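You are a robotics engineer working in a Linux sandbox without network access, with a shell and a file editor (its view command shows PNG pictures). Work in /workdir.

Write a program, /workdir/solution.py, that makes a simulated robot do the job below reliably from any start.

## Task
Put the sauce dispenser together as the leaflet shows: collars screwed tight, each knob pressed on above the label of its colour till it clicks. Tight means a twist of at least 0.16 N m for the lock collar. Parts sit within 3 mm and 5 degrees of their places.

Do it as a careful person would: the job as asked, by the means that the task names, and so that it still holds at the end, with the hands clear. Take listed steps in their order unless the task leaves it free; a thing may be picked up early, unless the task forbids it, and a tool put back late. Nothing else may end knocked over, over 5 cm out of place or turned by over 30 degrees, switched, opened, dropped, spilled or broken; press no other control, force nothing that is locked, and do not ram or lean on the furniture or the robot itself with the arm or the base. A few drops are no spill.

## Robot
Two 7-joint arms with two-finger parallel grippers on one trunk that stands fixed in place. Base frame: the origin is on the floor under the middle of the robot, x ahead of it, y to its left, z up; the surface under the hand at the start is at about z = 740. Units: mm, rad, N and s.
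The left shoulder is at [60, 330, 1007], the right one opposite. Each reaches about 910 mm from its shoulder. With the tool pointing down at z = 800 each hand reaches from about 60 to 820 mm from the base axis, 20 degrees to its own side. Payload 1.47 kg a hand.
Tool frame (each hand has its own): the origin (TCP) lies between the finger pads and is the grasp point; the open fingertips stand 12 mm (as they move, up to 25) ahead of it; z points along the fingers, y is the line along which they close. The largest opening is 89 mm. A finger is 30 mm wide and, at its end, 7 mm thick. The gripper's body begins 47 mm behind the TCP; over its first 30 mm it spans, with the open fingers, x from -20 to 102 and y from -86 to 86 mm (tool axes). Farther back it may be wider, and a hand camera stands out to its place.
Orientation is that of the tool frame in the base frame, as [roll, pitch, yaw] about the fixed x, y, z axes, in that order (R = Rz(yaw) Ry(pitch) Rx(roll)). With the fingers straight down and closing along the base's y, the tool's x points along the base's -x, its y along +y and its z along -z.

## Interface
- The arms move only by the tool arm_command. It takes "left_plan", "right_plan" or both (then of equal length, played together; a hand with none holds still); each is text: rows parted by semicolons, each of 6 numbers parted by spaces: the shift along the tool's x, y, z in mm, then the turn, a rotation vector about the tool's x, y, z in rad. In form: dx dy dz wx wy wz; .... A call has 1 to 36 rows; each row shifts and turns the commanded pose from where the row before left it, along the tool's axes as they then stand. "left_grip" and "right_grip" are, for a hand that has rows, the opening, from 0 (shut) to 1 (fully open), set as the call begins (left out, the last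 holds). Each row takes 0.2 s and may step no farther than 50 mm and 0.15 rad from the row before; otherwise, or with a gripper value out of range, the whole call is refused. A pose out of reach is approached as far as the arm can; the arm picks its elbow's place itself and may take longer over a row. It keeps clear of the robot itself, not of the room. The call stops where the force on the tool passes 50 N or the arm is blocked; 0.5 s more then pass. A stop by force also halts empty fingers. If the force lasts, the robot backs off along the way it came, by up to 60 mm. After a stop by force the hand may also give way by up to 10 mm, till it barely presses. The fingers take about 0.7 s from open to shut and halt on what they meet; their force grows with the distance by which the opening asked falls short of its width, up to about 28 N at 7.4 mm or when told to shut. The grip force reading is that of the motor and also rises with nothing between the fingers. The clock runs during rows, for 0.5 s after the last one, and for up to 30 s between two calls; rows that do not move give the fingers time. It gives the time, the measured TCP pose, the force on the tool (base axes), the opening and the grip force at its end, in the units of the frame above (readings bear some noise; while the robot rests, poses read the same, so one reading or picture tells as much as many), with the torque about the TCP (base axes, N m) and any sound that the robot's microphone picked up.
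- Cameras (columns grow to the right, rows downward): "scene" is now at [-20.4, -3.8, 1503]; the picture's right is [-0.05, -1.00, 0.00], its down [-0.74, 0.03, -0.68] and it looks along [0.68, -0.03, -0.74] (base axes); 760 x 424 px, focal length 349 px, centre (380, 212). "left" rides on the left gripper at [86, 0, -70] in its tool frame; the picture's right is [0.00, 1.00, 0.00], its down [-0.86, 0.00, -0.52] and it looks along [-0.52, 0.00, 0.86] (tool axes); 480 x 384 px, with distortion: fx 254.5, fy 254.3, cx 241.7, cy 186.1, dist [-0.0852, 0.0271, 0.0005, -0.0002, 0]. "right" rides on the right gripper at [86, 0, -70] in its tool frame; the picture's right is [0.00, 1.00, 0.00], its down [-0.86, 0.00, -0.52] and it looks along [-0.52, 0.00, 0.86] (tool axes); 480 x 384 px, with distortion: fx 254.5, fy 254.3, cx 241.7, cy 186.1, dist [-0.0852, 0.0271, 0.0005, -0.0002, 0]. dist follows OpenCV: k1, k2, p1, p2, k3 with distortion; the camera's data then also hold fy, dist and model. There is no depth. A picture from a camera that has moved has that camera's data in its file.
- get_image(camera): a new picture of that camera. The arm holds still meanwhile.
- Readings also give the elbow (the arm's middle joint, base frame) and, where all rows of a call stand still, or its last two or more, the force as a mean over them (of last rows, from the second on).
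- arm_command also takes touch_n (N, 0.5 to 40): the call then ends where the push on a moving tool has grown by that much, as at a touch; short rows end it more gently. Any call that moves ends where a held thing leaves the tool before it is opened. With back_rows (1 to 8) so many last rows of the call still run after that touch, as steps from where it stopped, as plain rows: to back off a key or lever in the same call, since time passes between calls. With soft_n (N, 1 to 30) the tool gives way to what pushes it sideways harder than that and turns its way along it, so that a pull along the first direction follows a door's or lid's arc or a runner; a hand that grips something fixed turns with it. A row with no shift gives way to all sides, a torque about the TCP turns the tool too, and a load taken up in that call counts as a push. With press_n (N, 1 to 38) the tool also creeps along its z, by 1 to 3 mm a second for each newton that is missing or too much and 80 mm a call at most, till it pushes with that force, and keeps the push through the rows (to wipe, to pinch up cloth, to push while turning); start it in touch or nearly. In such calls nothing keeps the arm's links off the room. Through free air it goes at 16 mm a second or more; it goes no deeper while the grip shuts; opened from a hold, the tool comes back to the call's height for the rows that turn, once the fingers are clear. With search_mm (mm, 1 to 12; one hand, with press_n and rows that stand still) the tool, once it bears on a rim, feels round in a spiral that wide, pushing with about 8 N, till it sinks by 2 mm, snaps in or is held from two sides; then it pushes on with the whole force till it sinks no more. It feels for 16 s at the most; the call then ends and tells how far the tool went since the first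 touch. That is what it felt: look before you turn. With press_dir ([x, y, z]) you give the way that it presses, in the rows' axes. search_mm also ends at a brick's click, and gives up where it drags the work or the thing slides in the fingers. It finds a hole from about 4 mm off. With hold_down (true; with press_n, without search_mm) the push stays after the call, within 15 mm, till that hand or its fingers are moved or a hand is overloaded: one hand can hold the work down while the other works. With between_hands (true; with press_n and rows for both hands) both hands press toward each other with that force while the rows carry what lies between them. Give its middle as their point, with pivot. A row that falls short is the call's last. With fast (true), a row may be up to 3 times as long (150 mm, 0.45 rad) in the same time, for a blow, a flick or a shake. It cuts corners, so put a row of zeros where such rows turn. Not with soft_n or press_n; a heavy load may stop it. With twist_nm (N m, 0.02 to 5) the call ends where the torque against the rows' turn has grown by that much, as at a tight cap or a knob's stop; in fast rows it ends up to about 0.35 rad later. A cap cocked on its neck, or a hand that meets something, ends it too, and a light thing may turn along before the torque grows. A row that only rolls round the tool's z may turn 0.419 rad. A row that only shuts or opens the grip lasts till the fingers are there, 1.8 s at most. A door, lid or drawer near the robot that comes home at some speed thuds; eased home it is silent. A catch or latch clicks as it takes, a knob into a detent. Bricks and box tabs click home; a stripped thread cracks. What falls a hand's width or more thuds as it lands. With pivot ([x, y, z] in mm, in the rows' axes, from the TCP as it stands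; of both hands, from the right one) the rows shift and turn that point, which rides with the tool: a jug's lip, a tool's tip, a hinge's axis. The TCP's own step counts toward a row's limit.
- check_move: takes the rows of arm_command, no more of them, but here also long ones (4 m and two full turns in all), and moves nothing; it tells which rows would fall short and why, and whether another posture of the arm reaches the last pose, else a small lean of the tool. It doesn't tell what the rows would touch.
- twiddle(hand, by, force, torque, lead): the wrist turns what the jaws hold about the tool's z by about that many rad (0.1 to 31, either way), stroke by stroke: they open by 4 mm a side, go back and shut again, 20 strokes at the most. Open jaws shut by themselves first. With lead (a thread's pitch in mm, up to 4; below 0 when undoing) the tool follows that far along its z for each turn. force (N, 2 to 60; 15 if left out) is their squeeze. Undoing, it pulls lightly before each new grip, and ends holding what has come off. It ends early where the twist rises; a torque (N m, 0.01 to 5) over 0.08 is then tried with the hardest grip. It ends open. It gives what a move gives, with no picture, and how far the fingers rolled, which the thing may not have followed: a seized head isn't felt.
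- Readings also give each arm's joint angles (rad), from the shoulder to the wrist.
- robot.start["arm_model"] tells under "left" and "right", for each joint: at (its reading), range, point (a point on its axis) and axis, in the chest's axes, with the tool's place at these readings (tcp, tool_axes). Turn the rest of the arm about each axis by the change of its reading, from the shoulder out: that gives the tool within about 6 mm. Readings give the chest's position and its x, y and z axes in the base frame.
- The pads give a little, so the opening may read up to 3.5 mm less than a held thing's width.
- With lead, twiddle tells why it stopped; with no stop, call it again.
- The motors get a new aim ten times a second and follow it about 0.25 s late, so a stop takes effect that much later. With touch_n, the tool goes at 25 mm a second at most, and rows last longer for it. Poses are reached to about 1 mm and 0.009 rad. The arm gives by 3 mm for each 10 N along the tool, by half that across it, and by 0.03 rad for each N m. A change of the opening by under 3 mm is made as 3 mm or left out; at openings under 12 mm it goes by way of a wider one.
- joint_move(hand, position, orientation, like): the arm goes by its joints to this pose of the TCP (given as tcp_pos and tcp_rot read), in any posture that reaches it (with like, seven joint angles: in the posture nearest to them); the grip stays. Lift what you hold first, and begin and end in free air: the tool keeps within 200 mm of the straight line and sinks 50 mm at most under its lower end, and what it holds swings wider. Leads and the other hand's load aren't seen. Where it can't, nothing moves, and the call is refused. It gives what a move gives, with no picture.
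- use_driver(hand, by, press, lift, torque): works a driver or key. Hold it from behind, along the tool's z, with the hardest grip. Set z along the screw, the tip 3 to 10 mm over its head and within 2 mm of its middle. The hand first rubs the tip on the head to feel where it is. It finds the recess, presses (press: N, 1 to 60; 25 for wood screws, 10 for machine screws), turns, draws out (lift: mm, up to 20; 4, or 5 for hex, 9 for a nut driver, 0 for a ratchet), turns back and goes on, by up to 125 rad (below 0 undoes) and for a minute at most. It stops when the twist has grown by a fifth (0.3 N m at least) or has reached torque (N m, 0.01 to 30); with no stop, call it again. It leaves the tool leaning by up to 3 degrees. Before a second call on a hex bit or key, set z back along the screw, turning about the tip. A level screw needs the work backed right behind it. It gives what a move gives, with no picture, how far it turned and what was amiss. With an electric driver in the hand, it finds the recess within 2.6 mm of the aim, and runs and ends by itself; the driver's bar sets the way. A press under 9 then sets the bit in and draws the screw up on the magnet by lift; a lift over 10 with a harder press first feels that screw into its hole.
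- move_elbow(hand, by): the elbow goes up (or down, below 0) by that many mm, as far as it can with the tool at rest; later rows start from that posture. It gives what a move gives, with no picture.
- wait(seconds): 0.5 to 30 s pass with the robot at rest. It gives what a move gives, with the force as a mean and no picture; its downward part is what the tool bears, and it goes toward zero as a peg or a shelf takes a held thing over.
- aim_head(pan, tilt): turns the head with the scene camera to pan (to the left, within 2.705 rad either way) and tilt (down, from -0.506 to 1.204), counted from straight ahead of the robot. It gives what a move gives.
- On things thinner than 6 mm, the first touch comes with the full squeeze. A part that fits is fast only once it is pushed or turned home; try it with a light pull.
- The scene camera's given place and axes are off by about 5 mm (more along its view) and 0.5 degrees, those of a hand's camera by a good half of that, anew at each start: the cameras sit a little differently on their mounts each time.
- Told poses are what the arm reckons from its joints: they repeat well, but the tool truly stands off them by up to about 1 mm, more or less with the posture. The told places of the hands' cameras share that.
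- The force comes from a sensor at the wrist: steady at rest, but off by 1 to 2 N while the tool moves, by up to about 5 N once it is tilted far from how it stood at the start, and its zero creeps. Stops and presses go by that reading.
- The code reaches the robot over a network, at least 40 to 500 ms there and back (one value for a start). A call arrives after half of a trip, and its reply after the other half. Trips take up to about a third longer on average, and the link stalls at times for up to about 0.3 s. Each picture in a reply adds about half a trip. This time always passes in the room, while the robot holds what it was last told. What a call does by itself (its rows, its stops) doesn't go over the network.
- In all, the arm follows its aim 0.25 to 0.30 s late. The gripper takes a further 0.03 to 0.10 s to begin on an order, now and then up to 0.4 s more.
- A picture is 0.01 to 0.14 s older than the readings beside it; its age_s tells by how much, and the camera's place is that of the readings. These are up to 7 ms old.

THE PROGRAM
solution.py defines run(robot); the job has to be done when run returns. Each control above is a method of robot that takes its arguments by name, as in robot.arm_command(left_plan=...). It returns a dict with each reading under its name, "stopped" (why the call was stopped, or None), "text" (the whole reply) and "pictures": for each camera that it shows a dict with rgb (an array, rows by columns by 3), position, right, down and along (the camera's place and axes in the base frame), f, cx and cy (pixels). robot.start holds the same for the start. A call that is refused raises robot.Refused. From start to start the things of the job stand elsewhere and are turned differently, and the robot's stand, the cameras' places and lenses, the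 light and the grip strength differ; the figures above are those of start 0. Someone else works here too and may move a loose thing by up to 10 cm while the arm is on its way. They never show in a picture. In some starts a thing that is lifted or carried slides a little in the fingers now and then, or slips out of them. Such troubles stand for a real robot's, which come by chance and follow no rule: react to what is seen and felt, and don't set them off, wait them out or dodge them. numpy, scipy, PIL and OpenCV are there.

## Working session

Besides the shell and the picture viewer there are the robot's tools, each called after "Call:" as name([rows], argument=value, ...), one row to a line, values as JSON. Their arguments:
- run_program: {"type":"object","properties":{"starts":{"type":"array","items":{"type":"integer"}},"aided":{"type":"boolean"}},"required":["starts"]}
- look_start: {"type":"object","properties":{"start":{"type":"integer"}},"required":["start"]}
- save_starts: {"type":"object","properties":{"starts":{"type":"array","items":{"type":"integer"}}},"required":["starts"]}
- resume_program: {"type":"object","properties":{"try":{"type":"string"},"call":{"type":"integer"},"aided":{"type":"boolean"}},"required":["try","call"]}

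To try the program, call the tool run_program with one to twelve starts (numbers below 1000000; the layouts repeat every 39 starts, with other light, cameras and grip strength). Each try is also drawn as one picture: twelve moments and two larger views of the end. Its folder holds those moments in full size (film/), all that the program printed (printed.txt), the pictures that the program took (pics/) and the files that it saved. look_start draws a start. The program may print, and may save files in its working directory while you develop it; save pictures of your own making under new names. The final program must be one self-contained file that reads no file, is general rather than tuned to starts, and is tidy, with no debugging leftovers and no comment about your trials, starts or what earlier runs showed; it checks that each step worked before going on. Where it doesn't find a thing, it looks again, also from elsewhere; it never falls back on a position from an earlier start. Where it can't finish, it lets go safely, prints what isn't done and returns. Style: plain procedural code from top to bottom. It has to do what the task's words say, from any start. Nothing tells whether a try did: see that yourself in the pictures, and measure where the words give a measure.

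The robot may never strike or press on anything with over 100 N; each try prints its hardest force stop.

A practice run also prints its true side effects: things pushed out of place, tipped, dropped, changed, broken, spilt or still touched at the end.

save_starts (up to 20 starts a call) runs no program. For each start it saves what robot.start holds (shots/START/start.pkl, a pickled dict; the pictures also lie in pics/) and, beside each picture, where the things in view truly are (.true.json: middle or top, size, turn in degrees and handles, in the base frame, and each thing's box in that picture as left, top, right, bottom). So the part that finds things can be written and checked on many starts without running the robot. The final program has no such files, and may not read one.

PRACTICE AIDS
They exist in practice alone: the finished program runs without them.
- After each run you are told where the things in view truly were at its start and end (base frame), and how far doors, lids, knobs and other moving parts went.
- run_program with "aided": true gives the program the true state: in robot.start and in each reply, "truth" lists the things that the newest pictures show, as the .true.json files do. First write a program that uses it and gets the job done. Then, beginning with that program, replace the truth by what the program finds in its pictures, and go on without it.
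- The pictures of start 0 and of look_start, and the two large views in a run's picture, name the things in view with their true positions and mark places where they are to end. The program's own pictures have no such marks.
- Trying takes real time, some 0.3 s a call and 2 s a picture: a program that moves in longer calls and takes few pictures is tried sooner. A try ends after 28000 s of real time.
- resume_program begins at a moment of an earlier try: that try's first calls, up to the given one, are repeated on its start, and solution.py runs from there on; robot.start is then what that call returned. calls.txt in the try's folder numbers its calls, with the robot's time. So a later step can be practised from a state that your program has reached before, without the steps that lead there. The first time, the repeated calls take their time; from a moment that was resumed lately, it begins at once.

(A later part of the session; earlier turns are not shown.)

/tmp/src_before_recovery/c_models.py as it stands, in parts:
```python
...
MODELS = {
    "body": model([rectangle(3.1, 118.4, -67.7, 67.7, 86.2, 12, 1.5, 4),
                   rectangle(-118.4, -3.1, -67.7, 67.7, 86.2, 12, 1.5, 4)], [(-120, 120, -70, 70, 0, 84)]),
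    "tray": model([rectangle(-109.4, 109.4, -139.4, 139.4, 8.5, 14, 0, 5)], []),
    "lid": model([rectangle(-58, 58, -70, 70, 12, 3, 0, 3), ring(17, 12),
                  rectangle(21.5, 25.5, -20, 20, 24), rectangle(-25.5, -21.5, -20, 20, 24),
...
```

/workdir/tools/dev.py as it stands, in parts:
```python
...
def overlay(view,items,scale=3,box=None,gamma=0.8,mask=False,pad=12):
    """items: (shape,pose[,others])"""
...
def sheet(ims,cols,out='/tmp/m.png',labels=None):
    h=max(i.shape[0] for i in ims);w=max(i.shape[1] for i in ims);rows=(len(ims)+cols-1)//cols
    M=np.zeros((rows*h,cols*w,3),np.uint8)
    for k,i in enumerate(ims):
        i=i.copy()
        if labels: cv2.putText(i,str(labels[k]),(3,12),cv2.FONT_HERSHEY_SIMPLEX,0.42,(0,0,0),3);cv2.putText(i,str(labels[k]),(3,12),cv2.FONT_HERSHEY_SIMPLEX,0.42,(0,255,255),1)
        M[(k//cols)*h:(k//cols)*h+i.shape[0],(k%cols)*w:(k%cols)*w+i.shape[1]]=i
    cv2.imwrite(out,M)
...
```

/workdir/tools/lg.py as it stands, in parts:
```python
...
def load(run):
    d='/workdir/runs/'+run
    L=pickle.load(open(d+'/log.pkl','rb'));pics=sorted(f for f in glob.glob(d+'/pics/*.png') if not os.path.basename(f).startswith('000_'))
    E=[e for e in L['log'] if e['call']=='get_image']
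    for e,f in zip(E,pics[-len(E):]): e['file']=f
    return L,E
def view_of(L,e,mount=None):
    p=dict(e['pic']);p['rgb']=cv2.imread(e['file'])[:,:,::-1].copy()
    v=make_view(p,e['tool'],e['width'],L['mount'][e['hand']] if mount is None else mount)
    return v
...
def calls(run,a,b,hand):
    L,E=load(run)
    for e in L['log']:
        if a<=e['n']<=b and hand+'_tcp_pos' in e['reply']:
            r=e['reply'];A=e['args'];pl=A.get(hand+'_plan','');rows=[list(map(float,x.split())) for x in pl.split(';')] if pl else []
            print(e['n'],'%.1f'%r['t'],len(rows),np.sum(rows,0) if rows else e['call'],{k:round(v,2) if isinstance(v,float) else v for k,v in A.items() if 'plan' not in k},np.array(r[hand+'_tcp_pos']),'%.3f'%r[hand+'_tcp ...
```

Call:
run_program(starts=[7,1,4,11,15,18,24,2,3,5], aided=true)

```text
start 7: the program ran to its end; ended at 959 s after 554 calls; force stops 0; side effects: none; picture: runs/025_start7/film.png
truly, at the start (base frame, mm): sauce dispenser middle [562.0, -29.0, 784.0], turned 145.0 degrees; spout lid middle [661.0, 268.0, 777.0], turned -90.0 degrees; pump barrel middle [710.0, 155.0, 799.0], turned -90.0 degrees; valve ball middle [470.0, 354.0, 748.0], turned 92.0 degrees; pump spring middle [576.0, 163.0, 764.0], turned 106.0 degrees; pump plunger middle [635.0, 155.0, 791.0], turned -90.0 degrees; spout lid middle [661.0, -328.0, 777.0], turned -90.0 degrees; pump barrel middle [710.0, -215.0, 799.0], turned -90.0 degrees; valve ball middle [462.0, -340.0, 748.0], turned 111.0 degrees; pump spring middle [565.0, -210.0, 764.0], turned -90.0 degrees; pump plunger middle [500.0, -191.0, 791.0], turned -75.0 degrees; lock collar middle [534.0, 376.0, 748.0], turned -1.0 degrees; red pump knob middle [399.0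, 367.0, 751.0], turned 129.0 degrees; lock collar middle [516.0, -257.0, 752.0], turned 5.0 degrees; yellow pump knob middle [530.0, -360.0, 755.0], turned -90.0 degrees
truly, at the end (base frame, mm): sauce dispenser middle [539.0, -33.0, 784.0], turned 145.0 degrees; spout lid middle [597.0, -56.0, 854.0], turned 144.0 degrees; pump barrel middle [590.0, -66.0, 812.0], turned 145.0 degrees; pump plunger middle [590.0, -67.0, 874.0], turned -115.0 degrees; spout lid middle [499.0, 14.0, 854.0], turned 143.0 degrees; pump barrel middle [491.0, 3.0, 812.0], turned -127.0 degrees; pump plunger middle [492.0, 3.0, 874.0], turned -53.0 degrees; lock collar middle [590.0, -66.0, 864.0], turned -68.0 degrees; red pump knob middle [590.0, -67.0, 924.0], turned 92.0 degrees; lock collar middle [491.0, 3.0, 864.0], turned -16.0 degrees; yellow pump knob middle [492.0, 3.0, 924.0], turned -144.0 degrees; teal t-shirt middle [707.0, 459.0, 788.0], its own corners (two of the hem, then the upper outer ends) [[716.0, 365.0, 748.0], [689.0, 469.0, 746.0], [836.0, 378.0, 756.0], [648.0, 390.0, 745.0]], the middle of its top edge [740.0, 569.0, 749.0], 12% lying open; red napkin middle [573.0, -545.0, 765.0], its own corners [[520.0, -453.0, 746.0], [520.0, -598.0, 747.0], [600.0, -637.0, 789.0], [634.0, -457.0, 746.0]], 35% lying open; cane basket middle [545.0, -528.0, 760.0], turned -90.0 degrees; laundry basket middle [730.0, 467.0, 782.0], turned -90.0 degrees; second pump tray middle [620.0, -285.0, 753.0], turned -90.0 degrees
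red pump: the barrel slipped out of the fingers
yellow pump: the spring slipped out of the fingers
yellow pump: the collar slipped out of the fingers
The dispenser is assembled.
done 14 of 14, 554 calls, sim 959 s, real 1427 s

start 1: the program ran to its end; ended at 1343 s after 859 calls; force stops 0; side effects: none; picture: runs/025_start1/film.png
truly, at the start (base frame, mm): sauce dispenser middle [532.0, -30.0, 784.0], turned -142.0 degrees; spout lid middle [667.0, 270.0, 777.0], turned -91.0 degrees; pump barrel middle [714.0, 156.0, 799.0], turned -91.0 degrees; valve ball middle [559.0, 282.0, 752.0], turned -112.0 degrees; pump spring middle [591.0, 153.0, 764.0], turned 138.0 degrees; pump plunger middle [639.0, 158.0, 791.0], turned -91.0 degrees; spout lid middle [661.0, -328.0, 777.0], turned -90.0 degrees; pump barrel middle [710.0, -215.0, 799.0], turned -90.0 degrees; valve ball middle [443.0, -264.0, 748.0], turned -43.0 degrees; pump spring middle [581.0, -194.0, 764.0], turned -68.0 degrees; pump plunger middle [635.0, -215.0, 791.0], turned -90.0 degrees; lock collar middle [452.0, 396.0, 748.0], turned -123.0 degrees; red pump knob middle [398.0, 266.0, 751.0], turned 177.0 degrees; lock collar middle [439.0, -370.0, 748.0], turned 92.0 degrees; yellow pump knob middle [541.0, -278.0, 755.0], turned 176.0 degrees; second pump tray middle [620.0, -285.0, 753.0], turned -90.0 degrees
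truly, at the end (base frame, mm): sauce dispenser middle [532.0, -30.0, 784.0], turned -142.0 degrees; spout lid middle [571.0, 18.0, 854.0], turned -144.0 degrees; pump barrel middle [580.0, 6.0, 812.0], turned 36.0 degrees; pump plunger middle [580.0, 6.0, 874.0], turned 131.0 degrees; spout lid middle [476.0, -55.0, 854.0], turned -144.0 degrees; pump barrel middle [484.0, -66.0, 812.0], turned -144.0 degrees; pump plunger middle [485.0, -66.0, 874.0], turned 89.0 degrees; lock collar middle [580.0, 6.0, 864.0], turned -175.0 degrees; red pump knob middle [580.0, 6.0, 924.0], turned 155.0 degrees; lock collar middle [484.0, -66.0, 864.0], turned -72.0 degrees; yellow pump knob middle [485.0, -66.0, 924.0], turned -63.0 degrees; teal t-shirt middle [708.0, 459.0, 788.0], its own corners (two of the hem, then the upper outer ends) [[716.0, 365.0, 748.0], [689.0, 469.0, 746.0], [837.0, 378.0, 756.0], [648.0, 390.0, 745.0]], the middle of its top edge [740.0, 569.0, 749.0], 12% lying open; red napkin middle [573.0, -545.0, 765.0], its own corners [[520.0, -453.0, 746.0], [520.0, -598.0, 747.0], [600.0, -637.0, 789.0], [634.0, -457.0, 746.0]], 35% lying open; cane basket middle [545.0, -528.0, 760.0], turned -90.0 degrees; laundry basket middle [730.0, 467.0, 782.0], turned -90.0 degrees; second pump tray middle [620.0, -285.0, 753.0], turned -90.0 degrees
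red pump: the lid slipped out of the fingers
red pump: the barrel slipped out of the fingers
red pump: the plunger slipped out of the fingers
yellow pump: the plunger slipped out of the fingers
red pump: the collar slipped out of the fingers
yellow pump: the knob is not where it was
yellow pump: the knob slipped out of the fingers
yellow pump: the arm did not get where it was sent: out of reach
The dispenser is assembled.
done 14 of 14, 859 calls, sim 1343 s, real 2093 s

start 4: the program ran to its end; ended at 893 s after 559 calls; force stops 0; side effects: none; picture: runs/025_start4/film.png
truly, at the start (base frame, mm): sauce dispenser middle [612.0, 16.0, 784.0], turned -93.0 degrees; spout lid middle [717.0, 318.0, 777.0], turned -92.0 degrees; pump barrel middle [762.0, 203.0, 799.0], turned -92.0 degrees; valve ball middle [590.0, 301.0, 752.0], turned 120.0 degrees; pump spring middle [570.0, 206.0, 764.0], turned 78.0 degrees; pump plunger middle [654.0, 203.0, 791.0], turned -28.0 degrees; spout lid middle [711.0, -278.0, 777.0], turned -90.0 degrees; pump barrel middle [760.0, -165.0, 799.0], turned -90.0 degrees; valve ball middle [514.0, -279.0, 748.0], turned 92.0 degrees; pump spring middle [567.0, -184.0, 764.0], turned -150.0 degrees; pump plunger middle [660.0, -149.0, 791.0], turned -146.0 degrees; lock collar middle [512.0, 253.0, 748.0], turned 47.0 degrees; red pump knob middle [455.0, 357.0, 751.0], turned -107.0 degrees; lock collar middle [496.0, -214.0, 748.0], turned -110.0 degrees; yellow pump knob middle [572.0, -253.0, 755.0], turned -167.0 degrees; first pump tray middle [675.0, 276.0, 753.0], turned -92.0 degrees
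truly, at the end (base frame, mm): sauce dispenser middle [612.0, 16.0, 784.0], turned -93.0 degrees; spout lid middle [601.0, 77.0, 854.0], turned -94.0 degrees; pump barrel middle [616.0, 76.0, 812.0], turned -94.0 degrees; pump plunger middle [616.0, 76.0, 874.0], turned -46.0 degrees; spout lid middle [595.0, -42.0, 854.0], turned -93.0 degrees; pump barrel middle [610.0, -43.0, 812.0], turned -3.0 degrees; pump plunger middle [611.0, -43.0, 874.0], turned -138.0 degrees; lock collar middle [616.0, 76.0, 864.0], turned 35.0 degrees; red pump knob middle [616.0, 76.0, 924.0], turned -139.0 degrees; lock collar middle [610.0, -43.0, 864.0], turned -10.0 degrees; yellow pump knob middle [611.0, -43.0, 924.0], turned -151.0 degrees; red napkin middle [623.0, -495.0, 765.0], its own corners [[570.0, -403.0, 746.0], [570.0, -548.0, 747.0], [650.0, -587.0, 789.0], [684.0, -407.0, 746.0]], 35% lying open; cane basket middle [595.0, -478.0, 760.0], turned -90.0 degrees; teal t-shirt middle [757.0, 509.0, 788.0], its own corners (two of the hem, then the upper outer ends) [[766.0, 415.0, 748.0], [739.0, 519.0, 746.0], [886.0, 428.0, 756.0], [698.0, 440.0, 745.0]], the middle of its top edge [790.0, 619.0, 749.0], 12% lying open; laundry basket middle [780.0, 517.0, 782.0], turned -90.0 degrees; first pump tray middle [675.0, 276.0, 753.0], turned -92.0 degrees
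yellow pump: the spring slipped out of the fingers
red pump: the plunger slipped out of the fingers
yellow pump: the knob slipped out of the fingers
The dispenser is assembled.
done 14 of 14, 559 calls, sim 893 s, real 1423 s

start 11: the program ran to its end; ended at 1175 s after 688 calls; force stops 0; side effects: none; picture: runs/025_start11/film.png
truly, at the start (base frame, mm): sauce dispenser middle [635.0, -30.0, 784.0], turned -90.0 degrees; spout lid middle [711.0, 268.0, 777.0], turned -90.0 degrees; pump barrel middle [623.0, 135.0, 799.0], turned -134.0 degrees; valve ball middle [497.0, 319.0, 748.0], turned 2.0 degrees; pump spring middle [554.0, 148.0, 764.0], turned 140.0 degrees; pump plunger middle [685.0, 155.0, 791.0], turned -90.0 degrees; spout lid middle [711.0, -328.0, 777.0], turned -90.0 degrees; pump barrel middle [642.0, -195.0, 799.0], turned 153.0 degrees; valve ball middle [505.0, -325.0, 748.0], turned -104.0 degrees; pump spring middle [547.0, -207.0, 764.0], turned 110.0 degrees; pump plunger middle [707.0, -239.0, 791.0], turned -57.0 degrees; lock collar middle [502.0, 264.0, 748.0], turned 107.0 degrees; red pump knob middle [547.0, 361.0, 751.0], turned -42.0 degrees; lock collar middle [488.0, -375.0, 748.0], turned 156.0 degrees; yellow pump knob middle [490.0, -279.0, 751.0], turned 71.0 degrees; second pump tray middle [670.0, -285.0, 753.0], turned -90.0 degrees
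truly, at the end (base frame, mm): sauce dispenser middle [635.0, -30.0, 784.0], turned -90.0 degrees; spout lid middle [621.0, 30.0, 854.0], turned -91.0 degrees; pump barrel middle [636.0, 30.0, 812.0], turned -91.0 degrees; pump plunger middle [636.0, 30.0, 874.0], turned -107.0 degrees; spout lid middle [621.0, -90.0, 854.0], turned -91.0 degrees; pump barrel middle [636.0, -90.0, 812.0], turned 178.0 degrees; pump plunger middle [636.0, -90.0, 874.0], turned -44.0 degrees; lock collar middle [636.0, 30.0, 864.0], turned 107.0 degrees; red pump knob middle [636.0, 30.0, 924.0], turned 17.0 degrees; lock collar middle [636.0, -90.0, 864.0], turned 116.0 degrees; yellow pump knob middle [636.0, -90.0, 924.0], turned 87.0 degrees; red napkin middle [623.0, -545.0, 765.0], its own corners [[570.0, -453.0, 746.0], [570.0, -598.0, 747.0], [650.0, -637.0, 789.0], [684.0, -457.0, 746.0]], 35% lying open; cane basket middle [595.0, -528.0, 760.0], turned -90.0 degrees; teal t-shirt middle [758.0, 459.0, 788.0], its own corners (two of the hem, then the upper outer ends) [[766.0, 365.0, 748.0], [739.0, 469.0, 746.0], [887.0, 378.0, 756.0], [698.0, 390.0, 745.0]], the middle of its top edge [790.0, 569.0, 749.0], 12% lying open; laundry basket middle [780.0, 467.0, 782.0], turned -90.0 degrees; second pump tray middle [670.0, -285.0, 753.0], turned -90.0 degrees
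red pump: the lid slipped out of the fingers
yellow pump: the barrel slipped out of the fingers
yellow pump: the barrel slipped out of the fingers
red pump: the barrel slipped out of the fingers
yellow pump: the ball slipped out of the fingers
red pump: the collar slipped out of the fingers
The dispenser is assembled.
done 14 of 14, 688 calls, sim 1174 s, real 1707 s

start 15: the program ran to its end; ended at 789 s after 555 calls; force stops 0; side effects: none; picture: runs/025_start15/film.png
truly, at the start (base frame, mm): sauce dispenser middle [582.0, -64.0, 784.0], turned 12.0 degrees; spout lid middle [711.0, 218.0, 777.0], turned -90.0 degrees; pump barrel middle [566.0, 93.0, 799.0], turned 100.0 degrees; valve ball middle [453.0, 236.0, 748.0], turned 124.0 degrees; pump spring middle [700.0, 131.0, 764.0], turned -30.0 degrees; pump plunger middle [658.0, 132.0, 791.0], turned 178.0 degrees; spout lid middle [711.0, -378.0, 777.0], turned -90.0 degrees; pump barrel middle [760.0, -265.0, 799.0], turned -90.0 degrees; valve ball middle [588.0, -346.0, 752.0], turned -30.0 degrees; pump spring middle [580.0, -253.0, 764.0], turned 134.0 degrees; pump plunger middle [650.0, -251.0, 791.0], turned 47.0 degrees; lock collar middle [565.0, 341.0, 748.0], turned -108.0 degrees; red pump knob middle [553.0, 244.0, 755.0], turned 144.0 degrees; lock collar middle [491.0, -309.0, 748.0], turned -63.0 degrees; yellow pump knob middle [498.0, -387.0, 751.0], turned -45.0 degrees; second pump tray middle [670.0, -335.0, 753.0], turned -90.0 degrees
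truly, at the end (base frame, mm): sauce dispenser middle [582.0, -64.0, 784.0], turned 12.0 degrees; spout lid middle [527.0, -90.0, 854.0], turned 11.0 degrees; pump barrel middle [525.0, -76.0, 812.0], turned 101.0 degrees; pump plunger middle [525.0, -76.0, 874.0], turned 159.0 degrees; spout lid middle [643.0, -65.0, 854.0], turned 11.0 degrees; pump barrel middle [641.0, -51.0, 812.0], turned -79.0 degrees; pump plunger middle [641.0, -50.0, 874.0], turned 60.0 degrees; lock collar middle [525.0, -76.0, 864.0], turned 32.0 degrees; red pump knob middle [525.0, -76.0, 924.0], turned 95.0 degrees; lock collar middle [641.0, -51.0, 864.0], turned -24.0 degrees; yellow pump knob middle [641.0, -50.0, 924.0], turned -20.0 degrees; red napkin middle [623.0, -595.0, 765.0], its own corners [[570.0, -503.0, 746.0], [570.0, -648.0, 747.0], [650.0, -687.0, 789.0], [684.0, -507.0, 746.0]], 35% lying open; cane basket middle [595.0, -578.0, 760.0], turned -90.0 degrees; teal t-shirt middle [758.0, 409.0, 788.0], its own corners (two of the hem, then the upper outer ends) [[766.0, 315.0, 748.0], [739.0, 419.0, 746.0], [887.0, 328.0, 756.0], [698.0, 340.0, 745.0]], the middle of its top edge [790.0, 519.0, 749.0], 12% lying open; second pump tray middle [670.0, -335.0, 753.0], turned -90.0 degrees; laundry basket middle [780.0, 417.0, 782.0], turned -90.0 degrees
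yellow pump: the barrel slipped out of the fingers
yellow pump: the plunger slipped out of the fingers
yellow pump: the plunger slipped out of the fingers
yellow pump: the knob slipped out of the fingers
The dispenser is assembled.
done 14 of 14, 555 calls, sim 789 s, real 1345 s

start 18: the program ran to its end; ended at 914 s after 620 calls; force stops 0; side effects: none; picture: runs/025_start18/film.png
truly, at the start (base frame, mm): sauce dispenser middle [697.0, -127.0, 784.0], turned -94.0 degrees; spout lid middle [761.0, 168.0, 777.0], turned -90.0 degrees; pump barrel middle [612.0, 53.0, 799.0], turned -65.0 degrees; valve ball middle [519.0, 145.0, 748.0], turned -73.0 degrees; pump spring middle [760.0, 32.0, 764.0], turned 69.0 degrees; pump plunger middle [714.0, 78.0, 791.0], turned 134.0 degrees; spout lid middle [761.0, -428.0, 777.0], turned -90.0 degrees; pump barrel middle [810.0, -315.0, 799.0], turned -90.0 degrees; valve ball middle [617.0, -398.0, 752.0], turned -106.0 degrees; pump spring middle [665.0, -310.0, 764.0], turned -90.0 degrees; pump plunger middle [623.0, -306.0, 791.0], turned 156.0 degrees; lock collar middle [625.0, 310.0, 748.0], turned -76.0 degrees; red pump knob middle [561.0, 199.0, 751.0], turned -55.0 degrees; lock collar middle [619.0, -451.0, 752.0], turned 43.0 degrees; yellow pump knob middle [536.0, -425.0, 751.0], turned 151.0 degrees; second pump tray middle [720.0, -385.0, 753.0], turned -90.0 degrees
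truly, at the end (base frame, mm): sauce dispenser middle [579.0, -126.0, 784.0], turned -94.0 degrees; spout lid middle [569.0, -65.0, 854.0], turned -95.0 degrees; pump barrel middle [584.0, -67.0, 812.0], turned -95.0 degrees; pump plunger middle [583.0, -67.0, 874.0], turned 112.0 degrees; spout lid middle [561.0, -185.0, 854.0], turned -95.0 degrees; pump barrel middle [577.0, -186.0, 812.0], turned -93.0 degrees; pump plunger middle [577.0, -185.0, 874.0], turned -177.0 degrees; lock collar middle [584.0, -67.0, 864.0], turned -1.0 degrees; red pump knob middle [583.0, -67.0, 924.0], turned -89.0 degrees; lock collar middle [577.0, -186.0, 864.0], turned 55.0 degrees; yellow pump knob middle [577.0, -185.0, 924.0], turned 177.0 degrees; cane basket middle [645.0, -628.0, 760.0], turned -90.0 degrees; red napkin middle [673.0, -645.0, 765.0], its own corners [[620.0, -553.0, 746.0], [620.0, -698.0, 747.0], [699.0, -738.0, 789.0], [734.0, -557.0, 746.0]], 35% lying open; second pump tray middle [720.0, -385.0, 753.0], turned -90.0 degrees; teal t-shirt middle [808.0, 359.0, 788.0], its own corners (two of the hem, then the upper outer ends) [[816.0, 265.0, 748.0], [789.0, 369.0, 746.0], [937.0, 278.0, 756.0], [748.0, 290.0, 745.0]], the middle of its top edge [840.0, 469.0, 749.0], 12% lying open; laundry basket middle [830.0, 367.0, 782.0], turned -90.0 degrees
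red pump: the ball slipped out of the fingers
yellow pump: the plunger slipped out of the fingers
yellow pump: the collar slipped out of the fingers
red pump: the collar is not where it was
red pump: the arm did not get where it was sent: out of reach
The dispenser is assembled.
done 14 of 14, 620 calls, sim 914 s, real 1475 s

start 24: the program ran to its end; ended at 879 s after 611 calls; force stops 0; side effects: none; picture: runs/025_start24/film.png
truly, at the start (base frame, mm): sauce dispenser middle [622.0, 71.0, 784.0], turned -91.0 degrees; spout lid middle [712.0, 372.0, 777.0], turned -90.0 degrees; pump barrel middle [762.0, 259.0, 799.0], turned -90.0 degrees; valve ball middle [559.0, 332.0, 752.0], turned 165.0 degrees; pump spring middle [549.0, 235.0, 764.0], turned 139.0 degrees; pump plunger middle [663.0, 238.0, 791.0], turned 148.0 degrees; spout lid middle [711.0, -228.0, 777.0], turned -90.0 degrees; pump barrel middle [760.0, -115.0, 799.0], turned -90.0 degrees; valve ball middle [547.0, -180.0, 752.0], turned -163.0 degrees; pump spring middle [640.0, -117.0, 764.0], turned 127.0 degrees; pump plunger middle [556.0, -105.0, 791.0], turned -123.0 degrees; lock collar middle [478.0, 385.0, 748.0], turned 162.0 degrees; red pump knob middle [594.0, 506.0, 751.0], turned -104.0 degrees; lock collar middle [574.0, -269.0, 752.0], turned 86.0 degrees; yellow pump knob middle [493.0, -277.0, 751.0], turned 99.0 degrees; second pump tray middle [670.0, -185.0, 753.0], turned -90.0 degrees
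truly, at the end (base frame, mm): sauce dispenser middle [622.0, 71.0, 784.0], turned -91.0 degrees; spout lid middle [610.0, 132.0, 854.0], turned -92.0 degrees; pump barrel middle [624.0, 131.0, 812.0], turned 88.0 degrees; pump plunger middle [624.0, 131.0, 874.0], turned 131.0 degrees; spout lid middle [608.0, 12.0, 854.0], turned -92.0 degrees; pump barrel middle [622.0, 13.0, 812.0], turned -1.0 degrees; pump plunger middle [622.0, 13.0, 874.0], turned -110.0 degrees; lock collar middle [624.0, 131.0, 864.0], turned -37.0 degrees; red pump knob middle [624.0, 131.0, 924.0], turned 58.0 degrees; lock collar middle [622.0, 13.0, 864.0], turned 110.0 degrees; yellow pump knob middle [622.0, 13.0, 924.0], turned -8.0 degrees; red napkin middle [623.0, -445.0, 765.0], its own corners [[570.0, -353.0, 746.0], [570.0, -498.0, 747.0], [650.0, -537.0, 789.0], [684.0, -357.0, 746.0]], 35% lying open; cane basket middle [595.0, -428.0, 760.0], turned -90.0 degrees; teal t-shirt middle [758.0, 559.0, 788.0], its own corners (two of the hem, then the upper outer ends) [[766.0, 465.0, 748.0], [739.0, 569.0, 746.0], [887.0, 478.0, 756.0], [698.0, 490.0, 745.0]], the middle of its top edge [790.0, 669.0, 749.0], 12% lying open; first pump tray middle [671.0, 328.0, 753.0], turned -90.0 degrees; laundry basket middle [780.0, 567.0, 782.0], turned -90.0 degrees
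red pump: the barrel slipped out of the fingers
red pump: the spring slipped out of the fingers
red pump: the spring slipped out of the fingers
yellow pump: the knob slipped out of the fingers
The dispenser is assembled.
done 14 of 14, 611 calls, sim 879 s, real 1396 s

start 2: the program ran to its end; ended at 758 s after 540 calls; force stops 0; side effects: none; picture: runs/025_start2/film.png
truly, at the start (base frame, mm): sauce dispenser middle [554.0, -80.0, 784.0], turned -94.0 degrees; spout lid middle [661.0, 218.0, 777.0], turned -90.0 degrees; pump barrel middle [710.0, 105.0, 799.0], turned -90.0 degrees; valve ball middle [412.0, 222.0, 748.0], turned -103.0 degrees; pump spring middle [510.0, 113.0, 764.0], turned -116.0 degrees; pump plunger middle [600.0, 125.0, 791.0], turned -88.0 degrees; spout lid middle [661.0, -378.0, 777.0], turned -90.0 degrees; pump barrel middle [710.0, -265.0, 799.0], turned -90.0 degrees; valve ball middle [508.0, -420.0, 752.0], turned -47.0 degrees; pump spring middle [546.0, -253.0, 764.0], turned 100.0 degrees; pump plunger middle [635.0, -265.0, 791.0], turned -90.0 degrees; lock collar middle [519.0, 182.0, 752.0], turned 173.0 degrees; red pump knob middle [516.0, 326.0, 751.0], turned -127.0 degrees; lock collar middle [508.0, -309.0, 752.0], turned 42.0 degrees; yellow pump knob middle [436.0, -361.0, 751.0], turned 76.0 degrees; second pump tray middle [620.0, -335.0, 753.0], turned -90.0 degrees
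truly, at the end (base frame, mm): sauce dispenser middle [554.0, -80.0, 784.0], turned -94.0 degrees; spout lid middle [544.0, -19.0, 854.0], turned -95.0 degrees; pump barrel middle [560.0, -20.0, 812.0], turned -96.0 degrees; pump plunger middle [560.0, -21.0, 874.0], turned -109.0 degrees; spout lid middle [536.0, -138.0, 854.0], turned -95.0 degrees; pump barrel middle [550.0, -139.0, 812.0], turned -96.0 degrees; pump plunger middle [550.0, -140.0, 874.0], turned -80.0 degrees; lock collar middle [560.0, -20.0, 864.0], turned 152.0 degrees; red pump knob middle [560.0, -21.0, 924.0], turned -115.0 degrees; lock collar middle [550.0, -139.0, 864.0], turned -47.0 degrees; yellow pump knob middle [550.0, -140.0, 924.0], turned 103.0 degrees; teal t-shirt middle [708.0, 409.0, 788.0], its own corners (two of the hem, then the upper outer ends) [[716.0, 315.0, 748.0], [689.0, 419.0, 746.0], [837.0, 328.0, 756.0], [648.0, 340.0, 745.0]], the middle of its top edge [740.0, 519.0, 749.0], 12% lying open; red napkin middle [573.0, -595.0, 765.0], its own corners [[520.0, -503.0, 746.0], [520.0, -648.0, 747.0], [600.0, -687.0, 789.0], [634.0, -507.0, 746.0]], 35% lying open; cane basket middle [545.0, -578.0, 760.0], turned -90.0 degrees; laundry basket middle [730.0, 417.0, 782.0], turned -90.0 degrees; second pump tray middle [620.0, -335.0, 753.0], turned -90.0 degrees
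yellow pump: the barrel slipped out of the fingers
red pump: the ball slipped out of the fingers
red pump: the collar slipped out of the fingers
The dispenser is assembled.
done 14 of 14, 540 calls, sim 758 s, real 1218 s

start 3: the program ran to its end; ended at 1041 s after 639 calls; force stops 0; side effects: none; picture: runs/025_start3/film.png
truly, at the start (base frame, mm): sauce dispenser middle [685.0, -82.0, 784.0], turned 166.0 degrees; spout lid middle [725.0, 204.0, 777.0], turned -90.0 degrees; pump barrel middle [774.0, 91.0, 799.0], turned -90.0 degrees; valve ball middle [518.0, 185.0, 748.0], turned -118.0 degrees; pump spring middle [614.0, 99.0, 764.0], turned 2.0 degrees; pump plunger middle [672.0, 72.0, 791.0], turned -55.0 degrees; spout lid middle [714.0, -381.0, 777.0], turned -89.0 degrees; pump barrel middle [762.0, -267.0, 799.0], turned -89.0 degrees; valve ball middle [562.0, -416.0, 752.0], turned 150.0 degrees; pump spring middle [576.0, -251.0, 764.0], turned 148.0 degrees; pump plunger middle [644.0, -274.0, 791.0], turned -61.0 degrees; lock collar middle [624.0, 176.0, 752.0], turned -90.0 degrees; red pump knob middle [515.0, 135.0, 751.0], turned -161.0 degrees; lock collar middle [490.0, -345.0, 748.0], turned -119.0 degrees; yellow pump knob middle [509.0, -419.0, 751.0], turned -110.0 degrees; first pump tray middle [684.0, 161.0, 753.0], turned -90.0 degrees
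truly, at the end (base frame, mm): sauce dispenser middle [521.0, -63.0, 784.0], turned 166.0 degrees; spout lid middle [583.0, -64.0, 854.0], turned 164.0 degrees; pump barrel middle [579.0, -78.0, 812.0], turned 164.0 degrees; pump plunger middle [579.0, -78.0, 874.0], turned -72.0 degrees; spout lid middle [467.0, -34.0, 854.0], turned 165.0 degrees; pump barrel middle [464.0, -47.0, 812.0], turned -16.0 degrees; pump plunger middle [464.0, -47.0, 874.0], turned 80.0 degrees; lock collar middle [579.0, -78.0, 864.0], turned 142.0 degrees; red pump knob middle [579.0, -78.0, 924.0], turned 169.0 degrees; lock collar middle [464.0, -47.0, 864.0], turned 69.0 degrees; yellow pump knob middle [464.0, -47.0, 924.0], turned 144.0 degrees; red napkin middle [623.0, -595.0, 765.0], its own corners [[570.0, -503.0, 746.0], [570.0, -648.0, 747.0], [650.0, -687.0, 789.0], [684.0, -507.0, 746.0]], 35% lying open; cane basket middle [595.0, -578.0, 760.0], turned -90.0 degrees; teal t-shirt middle [758.0, 409.0, 788.0], its own corners (two of the hem, then the upper outer ends) [[766.0, 315.0, 748.0], [739.0, 419.0, 746.0], [887.0, 328.0, 756.0], [698.0, 340.0, 745.0]], the middle of its top edge [790.0, 519.0, 749.0], 12% lying open; second pump tray middle [673.0, -338.0, 753.0], turned -89.0 degrees; laundry basket middle [780.0, 417.0, 782.0], turned -90.0 degrees
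red pump: the lid slipped out of the fingers
yellow pump: the barrel slipped out of the fingers
yellow pump: the plunger slipped out of the fingers
yellow pump: the knob slipped out of the fingers
The dispenser is assembled.
done 14 of 14, 639 calls, sim 1041 s, real 1542 s

start 5: the program ran to its end; ended at 1207 s after 683 calls; force stops 0; side effects: none; picture: runs/025_start5/film.png
truly, at the start (base frame, mm): sauce dispenser middle [671.0, -81.0, 784.0], turned -13.0 degrees; spout lid middle [718.0, 195.0, 777.0], turned -92.0 degrees; pump barrel middle [763.0, 80.0, 799.0], turned -92.0 degrees; valve ball middle [481.0, 251.0, 748.0], turned -28.0 degrees; pump spring middle [645.0, 96.0, 764.0], turned 50.0 degrees; pump plunger middle [688.0, 83.0, 791.0], turned -92.0 degrees; spout lid middle [711.0, -378.0, 777.0], turned -90.0 degrees; pump barrel middle [760.0, -265.0, 799.0], turned -90.0 degrees; valve ball middle [519.0, -347.0, 748.0], turned 17.0 degrees; pump spring middle [513.0, -272.0, 760.0], turned -154.0 degrees; pump plunger middle [596.0, -244.0, 791.0], turned 11.0 degrees; lock collar middle [547.0, 355.0, 748.0], turned -65.0 degrees; red pump knob middle [489.0, 200.0, 751.0], turned -175.0 degrees; lock collar middle [610.0, -350.0, 752.0], turned -90.0 degrees; yellow pump knob middle [580.0, -410.0, 755.0], turned -90.0 degrees; second pump tray middle [670.0, -335.0, 753.0], turned -90.0 degrees
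truly, at the end (base frame, mm): sauce dispenser middle [623.0, -99.0, 784.0], turned -13.0 degrees; spout lid middle [563.0, -100.0, 854.0], turned -13.0 degrees; pump barrel middle [567.0, -87.0, 812.0], turned -104.0 degrees; pump plunger middle [567.0, -88.0, 874.0], turned -106.0 degrees; spout lid middle [679.0, -128.0, 854.0], turned -13.0 degrees; pump barrel middle [683.0, -113.0, 812.0], turned -13.0 degrees; pump plunger middle [683.0, -330.0, 791.0], turned 6.0 degrees; lock collar middle [547.0, 355.0, 748.0], turned -65.0 degrees; red pump knob middle [489.0, 200.0, 751.0], turned -175.0 degrees; lock collar middle [610.0, -350.0, 752.0], turned -90.0 degrees; yellow pump knob middle [580.0, -410.0, 755.0], turned -90.0 degrees; red napkin middle [623.0, -595.0, 765.0], its own corners [[570.0, -503.0, 746.0], [570.0, -648.0, 747.0], [650.0, -687.0, 789.0], [684.0, -507.0, 746.0]], 35% lying open; cane basket middle [595.0, -578.0, 760.0], turned -90.0 degrees; teal t-shirt middle [758.0, 409.0, 788.0], its own corners (two of the hem, then the upper outer ends) [[766.0, 315.0, 748.0], [739.0, 419.0, 746.0], [887.0, 328.0, 756.0], [698.0, 340.0, 745.0]], the middle of its top edge [790.0, 519.0, 749.0], 12% lying open; second pump tray middle [670.0, -335.0, 753.0], turned -90.0 degrees; laundry basket middle [780.0, 417.0, 782.0], turned -90.0 degrees
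yellow pump: the barrel slipped out of the fingers
yellow pump: the jaws did not close on the barrel
yellow pump: the jaws did not close on the barrel
yellow pump: the jaws did not close on the barrel
yellow pump: the barrel is not where it was
yellow pump: the spring slipped out of the fingers
yellow pump: the arm did not get where it was sent: it bears on something
yellow pump: the plunger is not where it was
yellow pump: the plunger finds nothing to rest on
yellow pump: the plunger finds nothing to rest on
yellow pump: the plunger finds nothing to rest on
yellow pump: the plunger finds nothing to rest on
yellow pump: the plunger finds nothing to rest on
Stopped: the plunger of the yellow pump could not be fitted
Not done: plunger (right hand), collar (left hand), collar (right hand), knob (left hand), knob (right hand)
done 9 of 14, 683 calls, sim 1207 s, real 1639 s
```

```bash
cd /workdir; sed -n '/DROP right barrel/,/DONE right barrel/p' runs/025_start5/log.txt | cut -c1-150 | head -50; echo ......; sed -n '/DROP right spring/,$p' runs/025_start5/log.txt | cut -c1-150 | head -60
```

```text
 177.1 #105 DROP right barrel 0.80 [693.0, -134.9, 901.3]
 179.5 #107 TROUBLE in ('insert', 'right', 'barrel') the barrel slipped out of the fingers
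 227.9 #132   loose barrel q 0.55 [625.5, -146.8, 850.3] err [-0.5, 0.2, -0.7] yaw 0.0 tilt 87.3/87
 227.9 #132   inspect ('right', 'barrel') [625.7, -146.7, 850.6] True
 227.9 #132 SEARCHED ('right', 'barrel') True [625.5, -146.8, 850.3] err [-0.5, 0.2, -0.7] yaw 0.0 tilt 87.3/87
 238.8 #135   loose barrel q 0.56 [625.7, -146.6, 850.3] err [-0.3, 0.4, -0.7] yaw 0.0 tilt 87.3/87
 238.8 #136 GRASP right ('right', 'barrel') [621.89, -147.05, 871.87, 0.12, 0.65, 0.0] tw -0.19 open 50
 245.6 #140   feel free z 872.2 F [0.5, 0.7, 0.0] T [-0.09, 0.07, -0.06] w 49.6
 249.6 #143 TROUBLE in ('pick_up',) the jaws did not close on the barrel
 297.9 #168   loose barrel q 0.56 [625.3, -146.6, 850.2] err [-0.7, -0.6, -0.8] yaw -0.2 tilt 87.3/87
 297.9 #168   inspect ('right', 'barrel') [625.9, -146.2, 850.8] True
 297.9 #168 SEARCHED ('right', 'barrel') True [625.3, -146.6, 850.2] err [-0.7, -0.6, -0.8] yaw -0.2 tilt 87.3/87
 309.1 #171   loose barrel q 0.55 [625.5, -146.5, 850.1] err [-0.5, -0.5, -0.9] yaw -0.3 tilt 87.3/87
 309.1 #172 GRASP right ('right', 'barrel') [621.7, -146.97, 871.65, 0.12, 0.65, 0.0] tw -0.20 open 50
 316.5 #176   feel free z 871.5 F [0.4, 0.5, 0.4] T [-0.05, 0.09, -0.04] w 49.9
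 320.6 #179 TROUBLE in ('pick_up',) the jaws did not close on the barrel
 379.1 #206 POSTURE right True [0.21, 0.2, -0.54, 1.56, 0.1, 1.41, -0.34]
 382.6 #209   loose barrel q 0.55 [625.7, -146.6, 850.4] err [-1.3, 0.4, -0.6] yaw 0.1 tilt 87.3/87
 382.6 #209   inspect ('right', 'barrel') [626.1, -146.8, 850.8] True
 382.6 #209 SEARCHED ('right', 'barrel') True [625.7, -146.6, 850.4] err [-1.3, 0.4, -0.6] yaw 0.1 tilt 87.3/87
 392.7 #212   loose barrel q 0.55 [625.7, -147.0, 850.1] err [-1.3, 0.0, -0.9] yaw 0.0 tilt 87.3/87
 392.7 #213 GRASP right ('right', 'barrel') [621.94, -147.46, 871.69, 0.12, 0.65, -0.0] tw -0.19 open 50
 399.9 #217   feel free z 872.1 F [-0.1, 0.3, 0.2] T [-0.03, 0.01, -0.01] w 49.9
 403.9 #220 TROUBLE in ('pick_up',) the jaws did not close on the barrel
 453.3 #245   loose barrel q 0.56 [626.2, -147.2, 850.3] err [-0.8, -0.2, -0.7] yaw -0.3 tilt 87.3/87
 453.3 #245   inspect ('right', 'barrel') [625.9, -147.0, 850.9] True
 453.3 #245 SEARCHED ('right', 'barrel') True [626.2, -147.2, 850.3] err [-0.8, -0.2, -0.7] yaw -0.3 tilt 87.3/87
 466.1 #248   loose barrel q 0.54 [625.8, -147.5, 850.2] err [-1.2, -0.5, -0.8] yaw -0.4 tilt 87.3/87
 466.1 #249 GRASP right ('right', 'barrel') [625.77, -147.54, 865.66, 0.1, 0.0, 0.0] tw -0.21 open 50
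 474.3 #253   feel free z 865.4 F [0.2, 0.2, -0.1] T [-0.02, 0.03, 0.0] w 49.9
 477.5 #256 SETDOWN right [664.71, -348.32, 778.74, -0.03, -0.0, 0.0] (1.524, 16.8)
 485.9 #259   feel touched foot [720.8, -350.7, 771.6] F [0.1, 0.2, 0.6] T [-0.05, 0.08, 0.01] w 32.9
 495.9 #266   loose barrel q 0.46 none
 495.9 #266 TROUBLE in ('measure_from_above',) the barrel is not where it was
 552.1 #293 POSTURE right True [0.21, 0.2, -0.54, 1.56, 0.1, 1.41, -0.34]
 555.0 #296   loose barrel q 0.50 none
 555.0 #296   inspect ('right', 'barrel') [664.1, -348.3, 771.4] False
 610.3 #317   loose barrel q 0.63 [664.3, -349.3, 771.6] err [0.3, -0.3, 1.6] yaw 0.5 tilt 80.2/79
 610.3 #317   inspect ('right', 'barrel') [664.1, -348.3, 771.4] True
 610.3 #317 SEARCHED ('right', 'barrel') True [664.3, -349.3, 771.6] err [0.3, -0.3, 1.6] yaw 0.5 tilt 80.2/79
 619.4 #320   loose barrel q 0.70 [663.7, -348.9, 770.1] err [-0.3, 0.1, 0.1] yaw 0.6 tilt 80.2/79
 619.4 #321 GRASP right ('right', 'barrel') [614.12, -347.1, 795.52, -0.04, 0.38, -0.0] tw -0.00 open 50
 625.7 #325   feel free z 795.7 F [0.1, 0.2, 0.1] T [-0.02, 0.02, 0.0] w 49.6
 628.8 #328 SETDOWN right [476.08, -350.8, 847.78, -0.05, -1.02, 0.0] (0.0, 0.0)
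 638.8 #331   feel touched foot [460.5, -350.4, 741.5] F [0.1, -0.1, 0.3] T [0.02, 0.05, 0.0] w 32.9
 646.4 #336 GRASP right ('right', 'barrel') [460.21, -350.21, 854.46, -1.13, -0.0, 0.0] tw -1.08 open 50
 650.5 #339   loose barrel q 0.69 [458.9, -350.1, 794.5] err [-0.1, 0.9, -0.5] yaw 0.3 tilt 0.0/0
 654.5 #341   feel free z 852.8 F [0.1, -0.2, -0.4] T [0.02, 0.02, 0.0] w 49.9
 663.0 #346   held barrel q 0.37 err [-0.7, -0.4, 0.3] yaw -0.2 tilt 0.5/1
 663.0 #346   seated lid q 0.71 [680.8, -113.8, 820.1] err [-0.2, 0.5, -1.4] yaw 0.0 tilt 0.3/0
......
 815.8 #449 DROP right spring 1.12 [680.9, -112.2, 891.7]
 818.3 #451 TROUBLE in ('insert', 'right', 'spring') the spring slipped out of the fingers
 825.6 #456   bore spring 1.281
 825.6 #456   bore spring 0.772
 825.6 #456   seated barrel q 0.58 [682.5, -113.4, 756.2] err [0.3, -0.3, -0.8] yaw -0.3 tilt 0.3/0
 825.6 #456   check_seat right spring True
 825.6 #456 DONE right spring
 833.7 #461   loose spring q 0.75 [644.9, 95.0, 764.3] err [-0.1, -1.0, 0.3] yaw 0.0 tilt 0.0/0
 833.7 #462 GRASP left ('left', 'spring') [644.93, 94.98, 791.14, -0.74, -0.0, -0.0] tw -0.36 open 41
 837.3 #465   loose spring q 0.51 [645.6, 95.3, 764.4] err [0.6, -0.7, 0.4] yaw 0.0 tilt 0.0/0
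 841.1 #467   feel free z 792.0 F [-1.0, 0.2, 0.2] T [-0.02, -0.15, -0.02] w 40.9
 848.0 #472   held spring q 0.51 err [0.6, -0.7, 0.6] yaw 0.0 tilt 0.1/0
 848.0 #472   seated barrel q 0.72 [566.4, -86.7, 756.7] err [0.2, 0.2, -0.3] yaw -1.0 tilt 0.2/0
 856.7 #477   feel free foot [565.8, -87.0, 859.4] F [-1.3, 0.3, 0.1] T [-0.04, -0.18, -0.02] w 24.8
 858.1 #478   feel free foot [566.2, -86.5, 848.6] F [-1.0, 0.3, 0.0] T [-0.01, -0.14, -0.01] w 24.8
 863.3 #483   bore spring 1.149
 863.3 #483   bore spring 0.825
 863.3 #483   seated barrel q 0.73 [566.0, -86.6, 755.8] err [-0.2, 0.3, -1.2] yaw -0.6 tilt 0.2/0
 863.3 #483   check_seat left spring True
 863.3 #483 DONE left spring
 863.3 #484 GRASP left ('left', 'plunger') [687.6, 82.78, 831.58, -0.38, -0.0, -0.0] tw -0.00 open 29
 866.8 #487   loose plunger q 0.58 [687.6, 82.5, 792.2] err [-0.4, -0.5, 1.2] yaw 0.0 tilt 0.0/0
 871.2 #489   feel free z 831.3 F [-1.0, 0.4, 0.4] T [-0.05, -0.15, -0.02] w 28.5
 878.1 #494   held plunger q 0.49 err [-1.0, 0.4, 0.3] yaw 0.0 tilt 1.0/0
 878.1 #494   seated barrel q 0.72 [566.0, -86.8, 755.7] err [-0.2, 0.2, -1.3] yaw -0.6 tilt 0.2/0
 885.9 #499   feel free foot [565.8, -87.0, 860.2] F [-0.9, 0.4, -0.3] T [-0.05, -0.13, -0.02] w 11.5
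 889.4 #500   feel touched foot [566.1, -87.3, 827.6] F [-0.6, 0.1, 0.6] T [0.0, -0.09, -0.02] w 11.5
 894.7 #505   seen plunger 1 q 0.76 [566.3, -87.4, 826.6] err [-0.1, 0.1, 0.1] yaw 0.0 tilt 1.0/0
 897.5 #508   seen plunger 2 q 0.81 [566.2, -87.3, 827.6] err [-0.4, 0.3, 1.1] yaw 0.0 tilt 0.7/0
 897.5 #508   seated plunger q 0.97 [566.3, -87.5, 827.0] err [-0.4, 0.2, 0.5] yaw 0.0 tilt 0.6/0
 897.5 #508   seated barrel q 0.72 [566.8, -87.4, 755.3] err [-0.4, -0.4, -1.7] yaw 0.1 tilt 0.1/0
 897.5 #508   check_seat left plunger True
 897.5 #508 DONE left plunger
 903.4 #511 GRASP right ('right', 'plunger') [596.22, -243.83, 832.1, 0.16, 0.0, 0.0] tw 0.00 open 29
 906.8 #514   loose plunger q 0.63 [596.0, -244.3, 792.4] err [-0.0, -0.3, 1.4] yaw 0.0 tilt 0.0/0
 911.1 #516   feel free z 831.3 F [0.2, 0.4, 0.0] T [-0.04, 0.02, 0.01] w 28.5
 919.1 #521 TROUBLE in ('approach', 'right', 'plunger') the arm did not get where it was sent: it bears on something
 919.1 #522 SETDOWN right [679.63, -330.0, 830.44, 0.0, 0.0, 0.0] (0.0, 0.0)
 919.1 #524 HEARD thud
 930.6 #526   feel touched foot [680.5, -330.1, 740.4] F [0.4, 0.1, 0.1] T [-0.03, 0.0, 0.01] w 12.1
 938.0 #531 GRASP right ('right', 'plunger') [680.78, -330.08, 830.88, -0.0, -0.0, 0.0] tw 0.00 open 29
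 941.3 #534   loose plunger q 0.19 none
 943.8 #537   loose plunger q 0.21 none
 943.8 #537 TROUBLE in ('measure_from_above',) the plunger is not where it was
 989.4 #562   loose plunger q 0.85 [694.9, -330.1, 792.3] err [-0.1, -0.1, 1.3] yaw 0.0 tilt 0.0/0
 989.4 #562   inspect ('right', 'plunger') [695.1, -330.5, 792.3] True
 989.4 #562 SEARCHED ('right', 'plunger') True [694.9, -330.1, 792.3] err [-0.1, -0.1, 1.3] yaw 0.0 tilt 0.0/0
 989.4 #563 GRASP right ('right', 'plunger') [694.9, -330.08, 831.65, -0.0, 0.0, 0.0] tw 0.00 open 29
 995.5 #566   loose plunger q 0.63 [694.2, -329.7, 792.0] err [-0.8, 0.3, 1.0] yaw 0.0 tilt 0.0/0
 999.9 #568   feel free z 831.0 F [0.1, -0.3, -0.1] T [0.05, -0.01, 0.01] w 28.5
1007.4 #573   held plunger q 0.45 err [-0.4, 0.3, 0.4] yaw 0.0 tilt 0.8/0
1007.4 #573   seated barrel q 0.54 [682.6, -113.4, 756.3] err [0.3, -0.2, -0.7] yaw 0.1 tilt 0.4/0
1015.1 #578   feel free foot [682.0, -113.0, 859.5] F [-0.4, 0.1, -0.2] T [-0.01, -0.01, 0.0] w 12.1
1018.7 #579   feel free foot [682.0, -112.7, 822.4] F [-0.3, 0.0, -0.6] T [0.03, -0.04, 0.01] w 12.1
1018.7 #579 TROUBLE in ('insert', 'right', 'plunger') the plunger finds nothing to rest on
1018.7 #580 SETDOWN right [679.83, -330.09, 830.47, -0.0, 0.01, 0.0] (0.0, 0.0)
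1029.1 #583   feel touched foot [680.9, -330.5, 744.5] F [0.2, 0.1, 0.3] T [0.0, -0.04, 0.01] w 12.1
1035.5 #588 GRASP right ('right', 'plunger') [680.89, -330.54, 830.88, -0.0, -0.0, 0.0] tw 0.00 open 29
1038.8 #591   loose plunger q 0.64 [681.2, -330.1, 791.4] err [-0.8, 0.9, 0.4] yaw 0.0 tilt 0.0/0
1043.1 #593   feel free z 830.8 F [-0.3, -0.2, 0.1] T [0.06, -0.06, 0.0] w 28.8
```

```bash
cd /workdir; cat > /tmp/t.py <<'E'
exec(open('/workdir/tools/lg.py').read())
calls('025_start5',138,143,'right');calls('025_start5',518,526,'right')
L,E=load('025_start5')
S=[e for e in E if e['n'] in (135,456,573)]
for e in S: print(e['n'],[(t['name'],t['centre'],t.get('tilt')) for t in e['reply']['truth'] if 'spring' in t['name']])
ims=[overlay(view_of(L,S[0]),[(MODELS['barrel'],S[0]['things']['right','barrel'])],2,(80,0,400,320))]+[overlay(view_of(L,e),[],2,(80,0,400,320)) for e in S[1:]]
sheet(ims,3,labels=[e['n'] for e in S])
E
python3 /tmp/t.py
```

```text
138 242.0 5 [30.46 -2.86 13.05 -0.11  0.11  0.16] {'right_grip': 0.56} [ 621.4 -147.4  911.7] 0.117 F [0.4 0.5 0.3] T-0.03 w 49.6  
139 243.0 1 [-0.08 -0.29  0.99 -0.   -0.   -0.  ] {} [ 622.4 -146.4  910.7] 0.124 F [0.7 0.8 0.1] T-0.06 w 49.9  
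140 245.6 9 [-23.53  -0.11  30.89   0.     0.     0.  ] {'touch_n': 5} [ 622.3 -146.8  872.2] 0.124 F [0.5 0.7 0. ] T-0.06 w 49.6  
141 247.0 2 [0. 0. 0. 0. 0. 0.] {'right_grip': 0.0} [ 622.2 -146.8  872. ] 0.124 F [0.2 0.7 0.1] T-0.06 w 39.1  
142 248.4 2 [0. 0. 0. 0. 0. 0.] {'right_grip': 0.56} [ 622.2 -146.8  872. ] 0.124 F [ 0.3  0.6 -0.2] T-0.05 w 49.9  
143 249.6 2 [ 23.88   0.29 -31.92   0.    -0.     0.  ] {} [ 621.6 -146.9  912.3] 0.124 F [ 0.5  0.3 -0.3] T-0.02 w 49.9  
518 914.4 4 [  0.18  -0.13 -35.     0.     0.     0.  ] {} [ 595.9 -244.4  866.2] 0.159 F [-0.1  0.1 -1.2] T0.00 w 12.1  
520 917.9 12 [ 118.84 -102.78 -110.55   -0.     -0.01   -0.29] {} [ 683.  -112.8  989.6] 0.455 F [-1.4 -1.3 13.5] T-0.01 w 12.1  
521 919.1 1 [-1.51 -0.24 12.13  0.01 -0.01  0.  ] {} [ 683.  -112.9  983.1] 0.449 F [-1.2 -1.2 19.5] T0.00 w 12.1  
524 924.0 15 [-56.9  207.7  117.87   0.    -0.01   0.45] {} [ 673.7 -330.2  847.2] 0.002 F [ 0.4  0.4 -1. ] T0.00 w 12.1  thud
525 925.0 1 [  5.51  -0.22 -18.38  -0.     0.02   0.  ] {} [ 680.2 -330.   865.3] 0.002 F [ 0.2  0.1 -1. ] T0.00 w 12.1  
526 930.6 28 [ 0.33 -0.03 47.    0.    0.    0.  ] {'touch_n': 4} [ 680.6 -330.1  826.8] 0.002 F [0.4 0.1 0.1] T0.01 w 12.1 stopped in row 24 (right hand) 
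135 [('pump spring', [645.0, 96.0, 764.0], 0), ('pump spring', [513.0, -272.0, 760.0], 0)]
456 [('pump spring', [645.0, 96.0, 764.0], 0), ('pump spring', [689.0, -116.0, 880.0], 34)]
573 [('pump spring', [567.0, -86.0, 807.0], 0), ('pump spring', [773.0, -88.0, 760.0], 180)]
```

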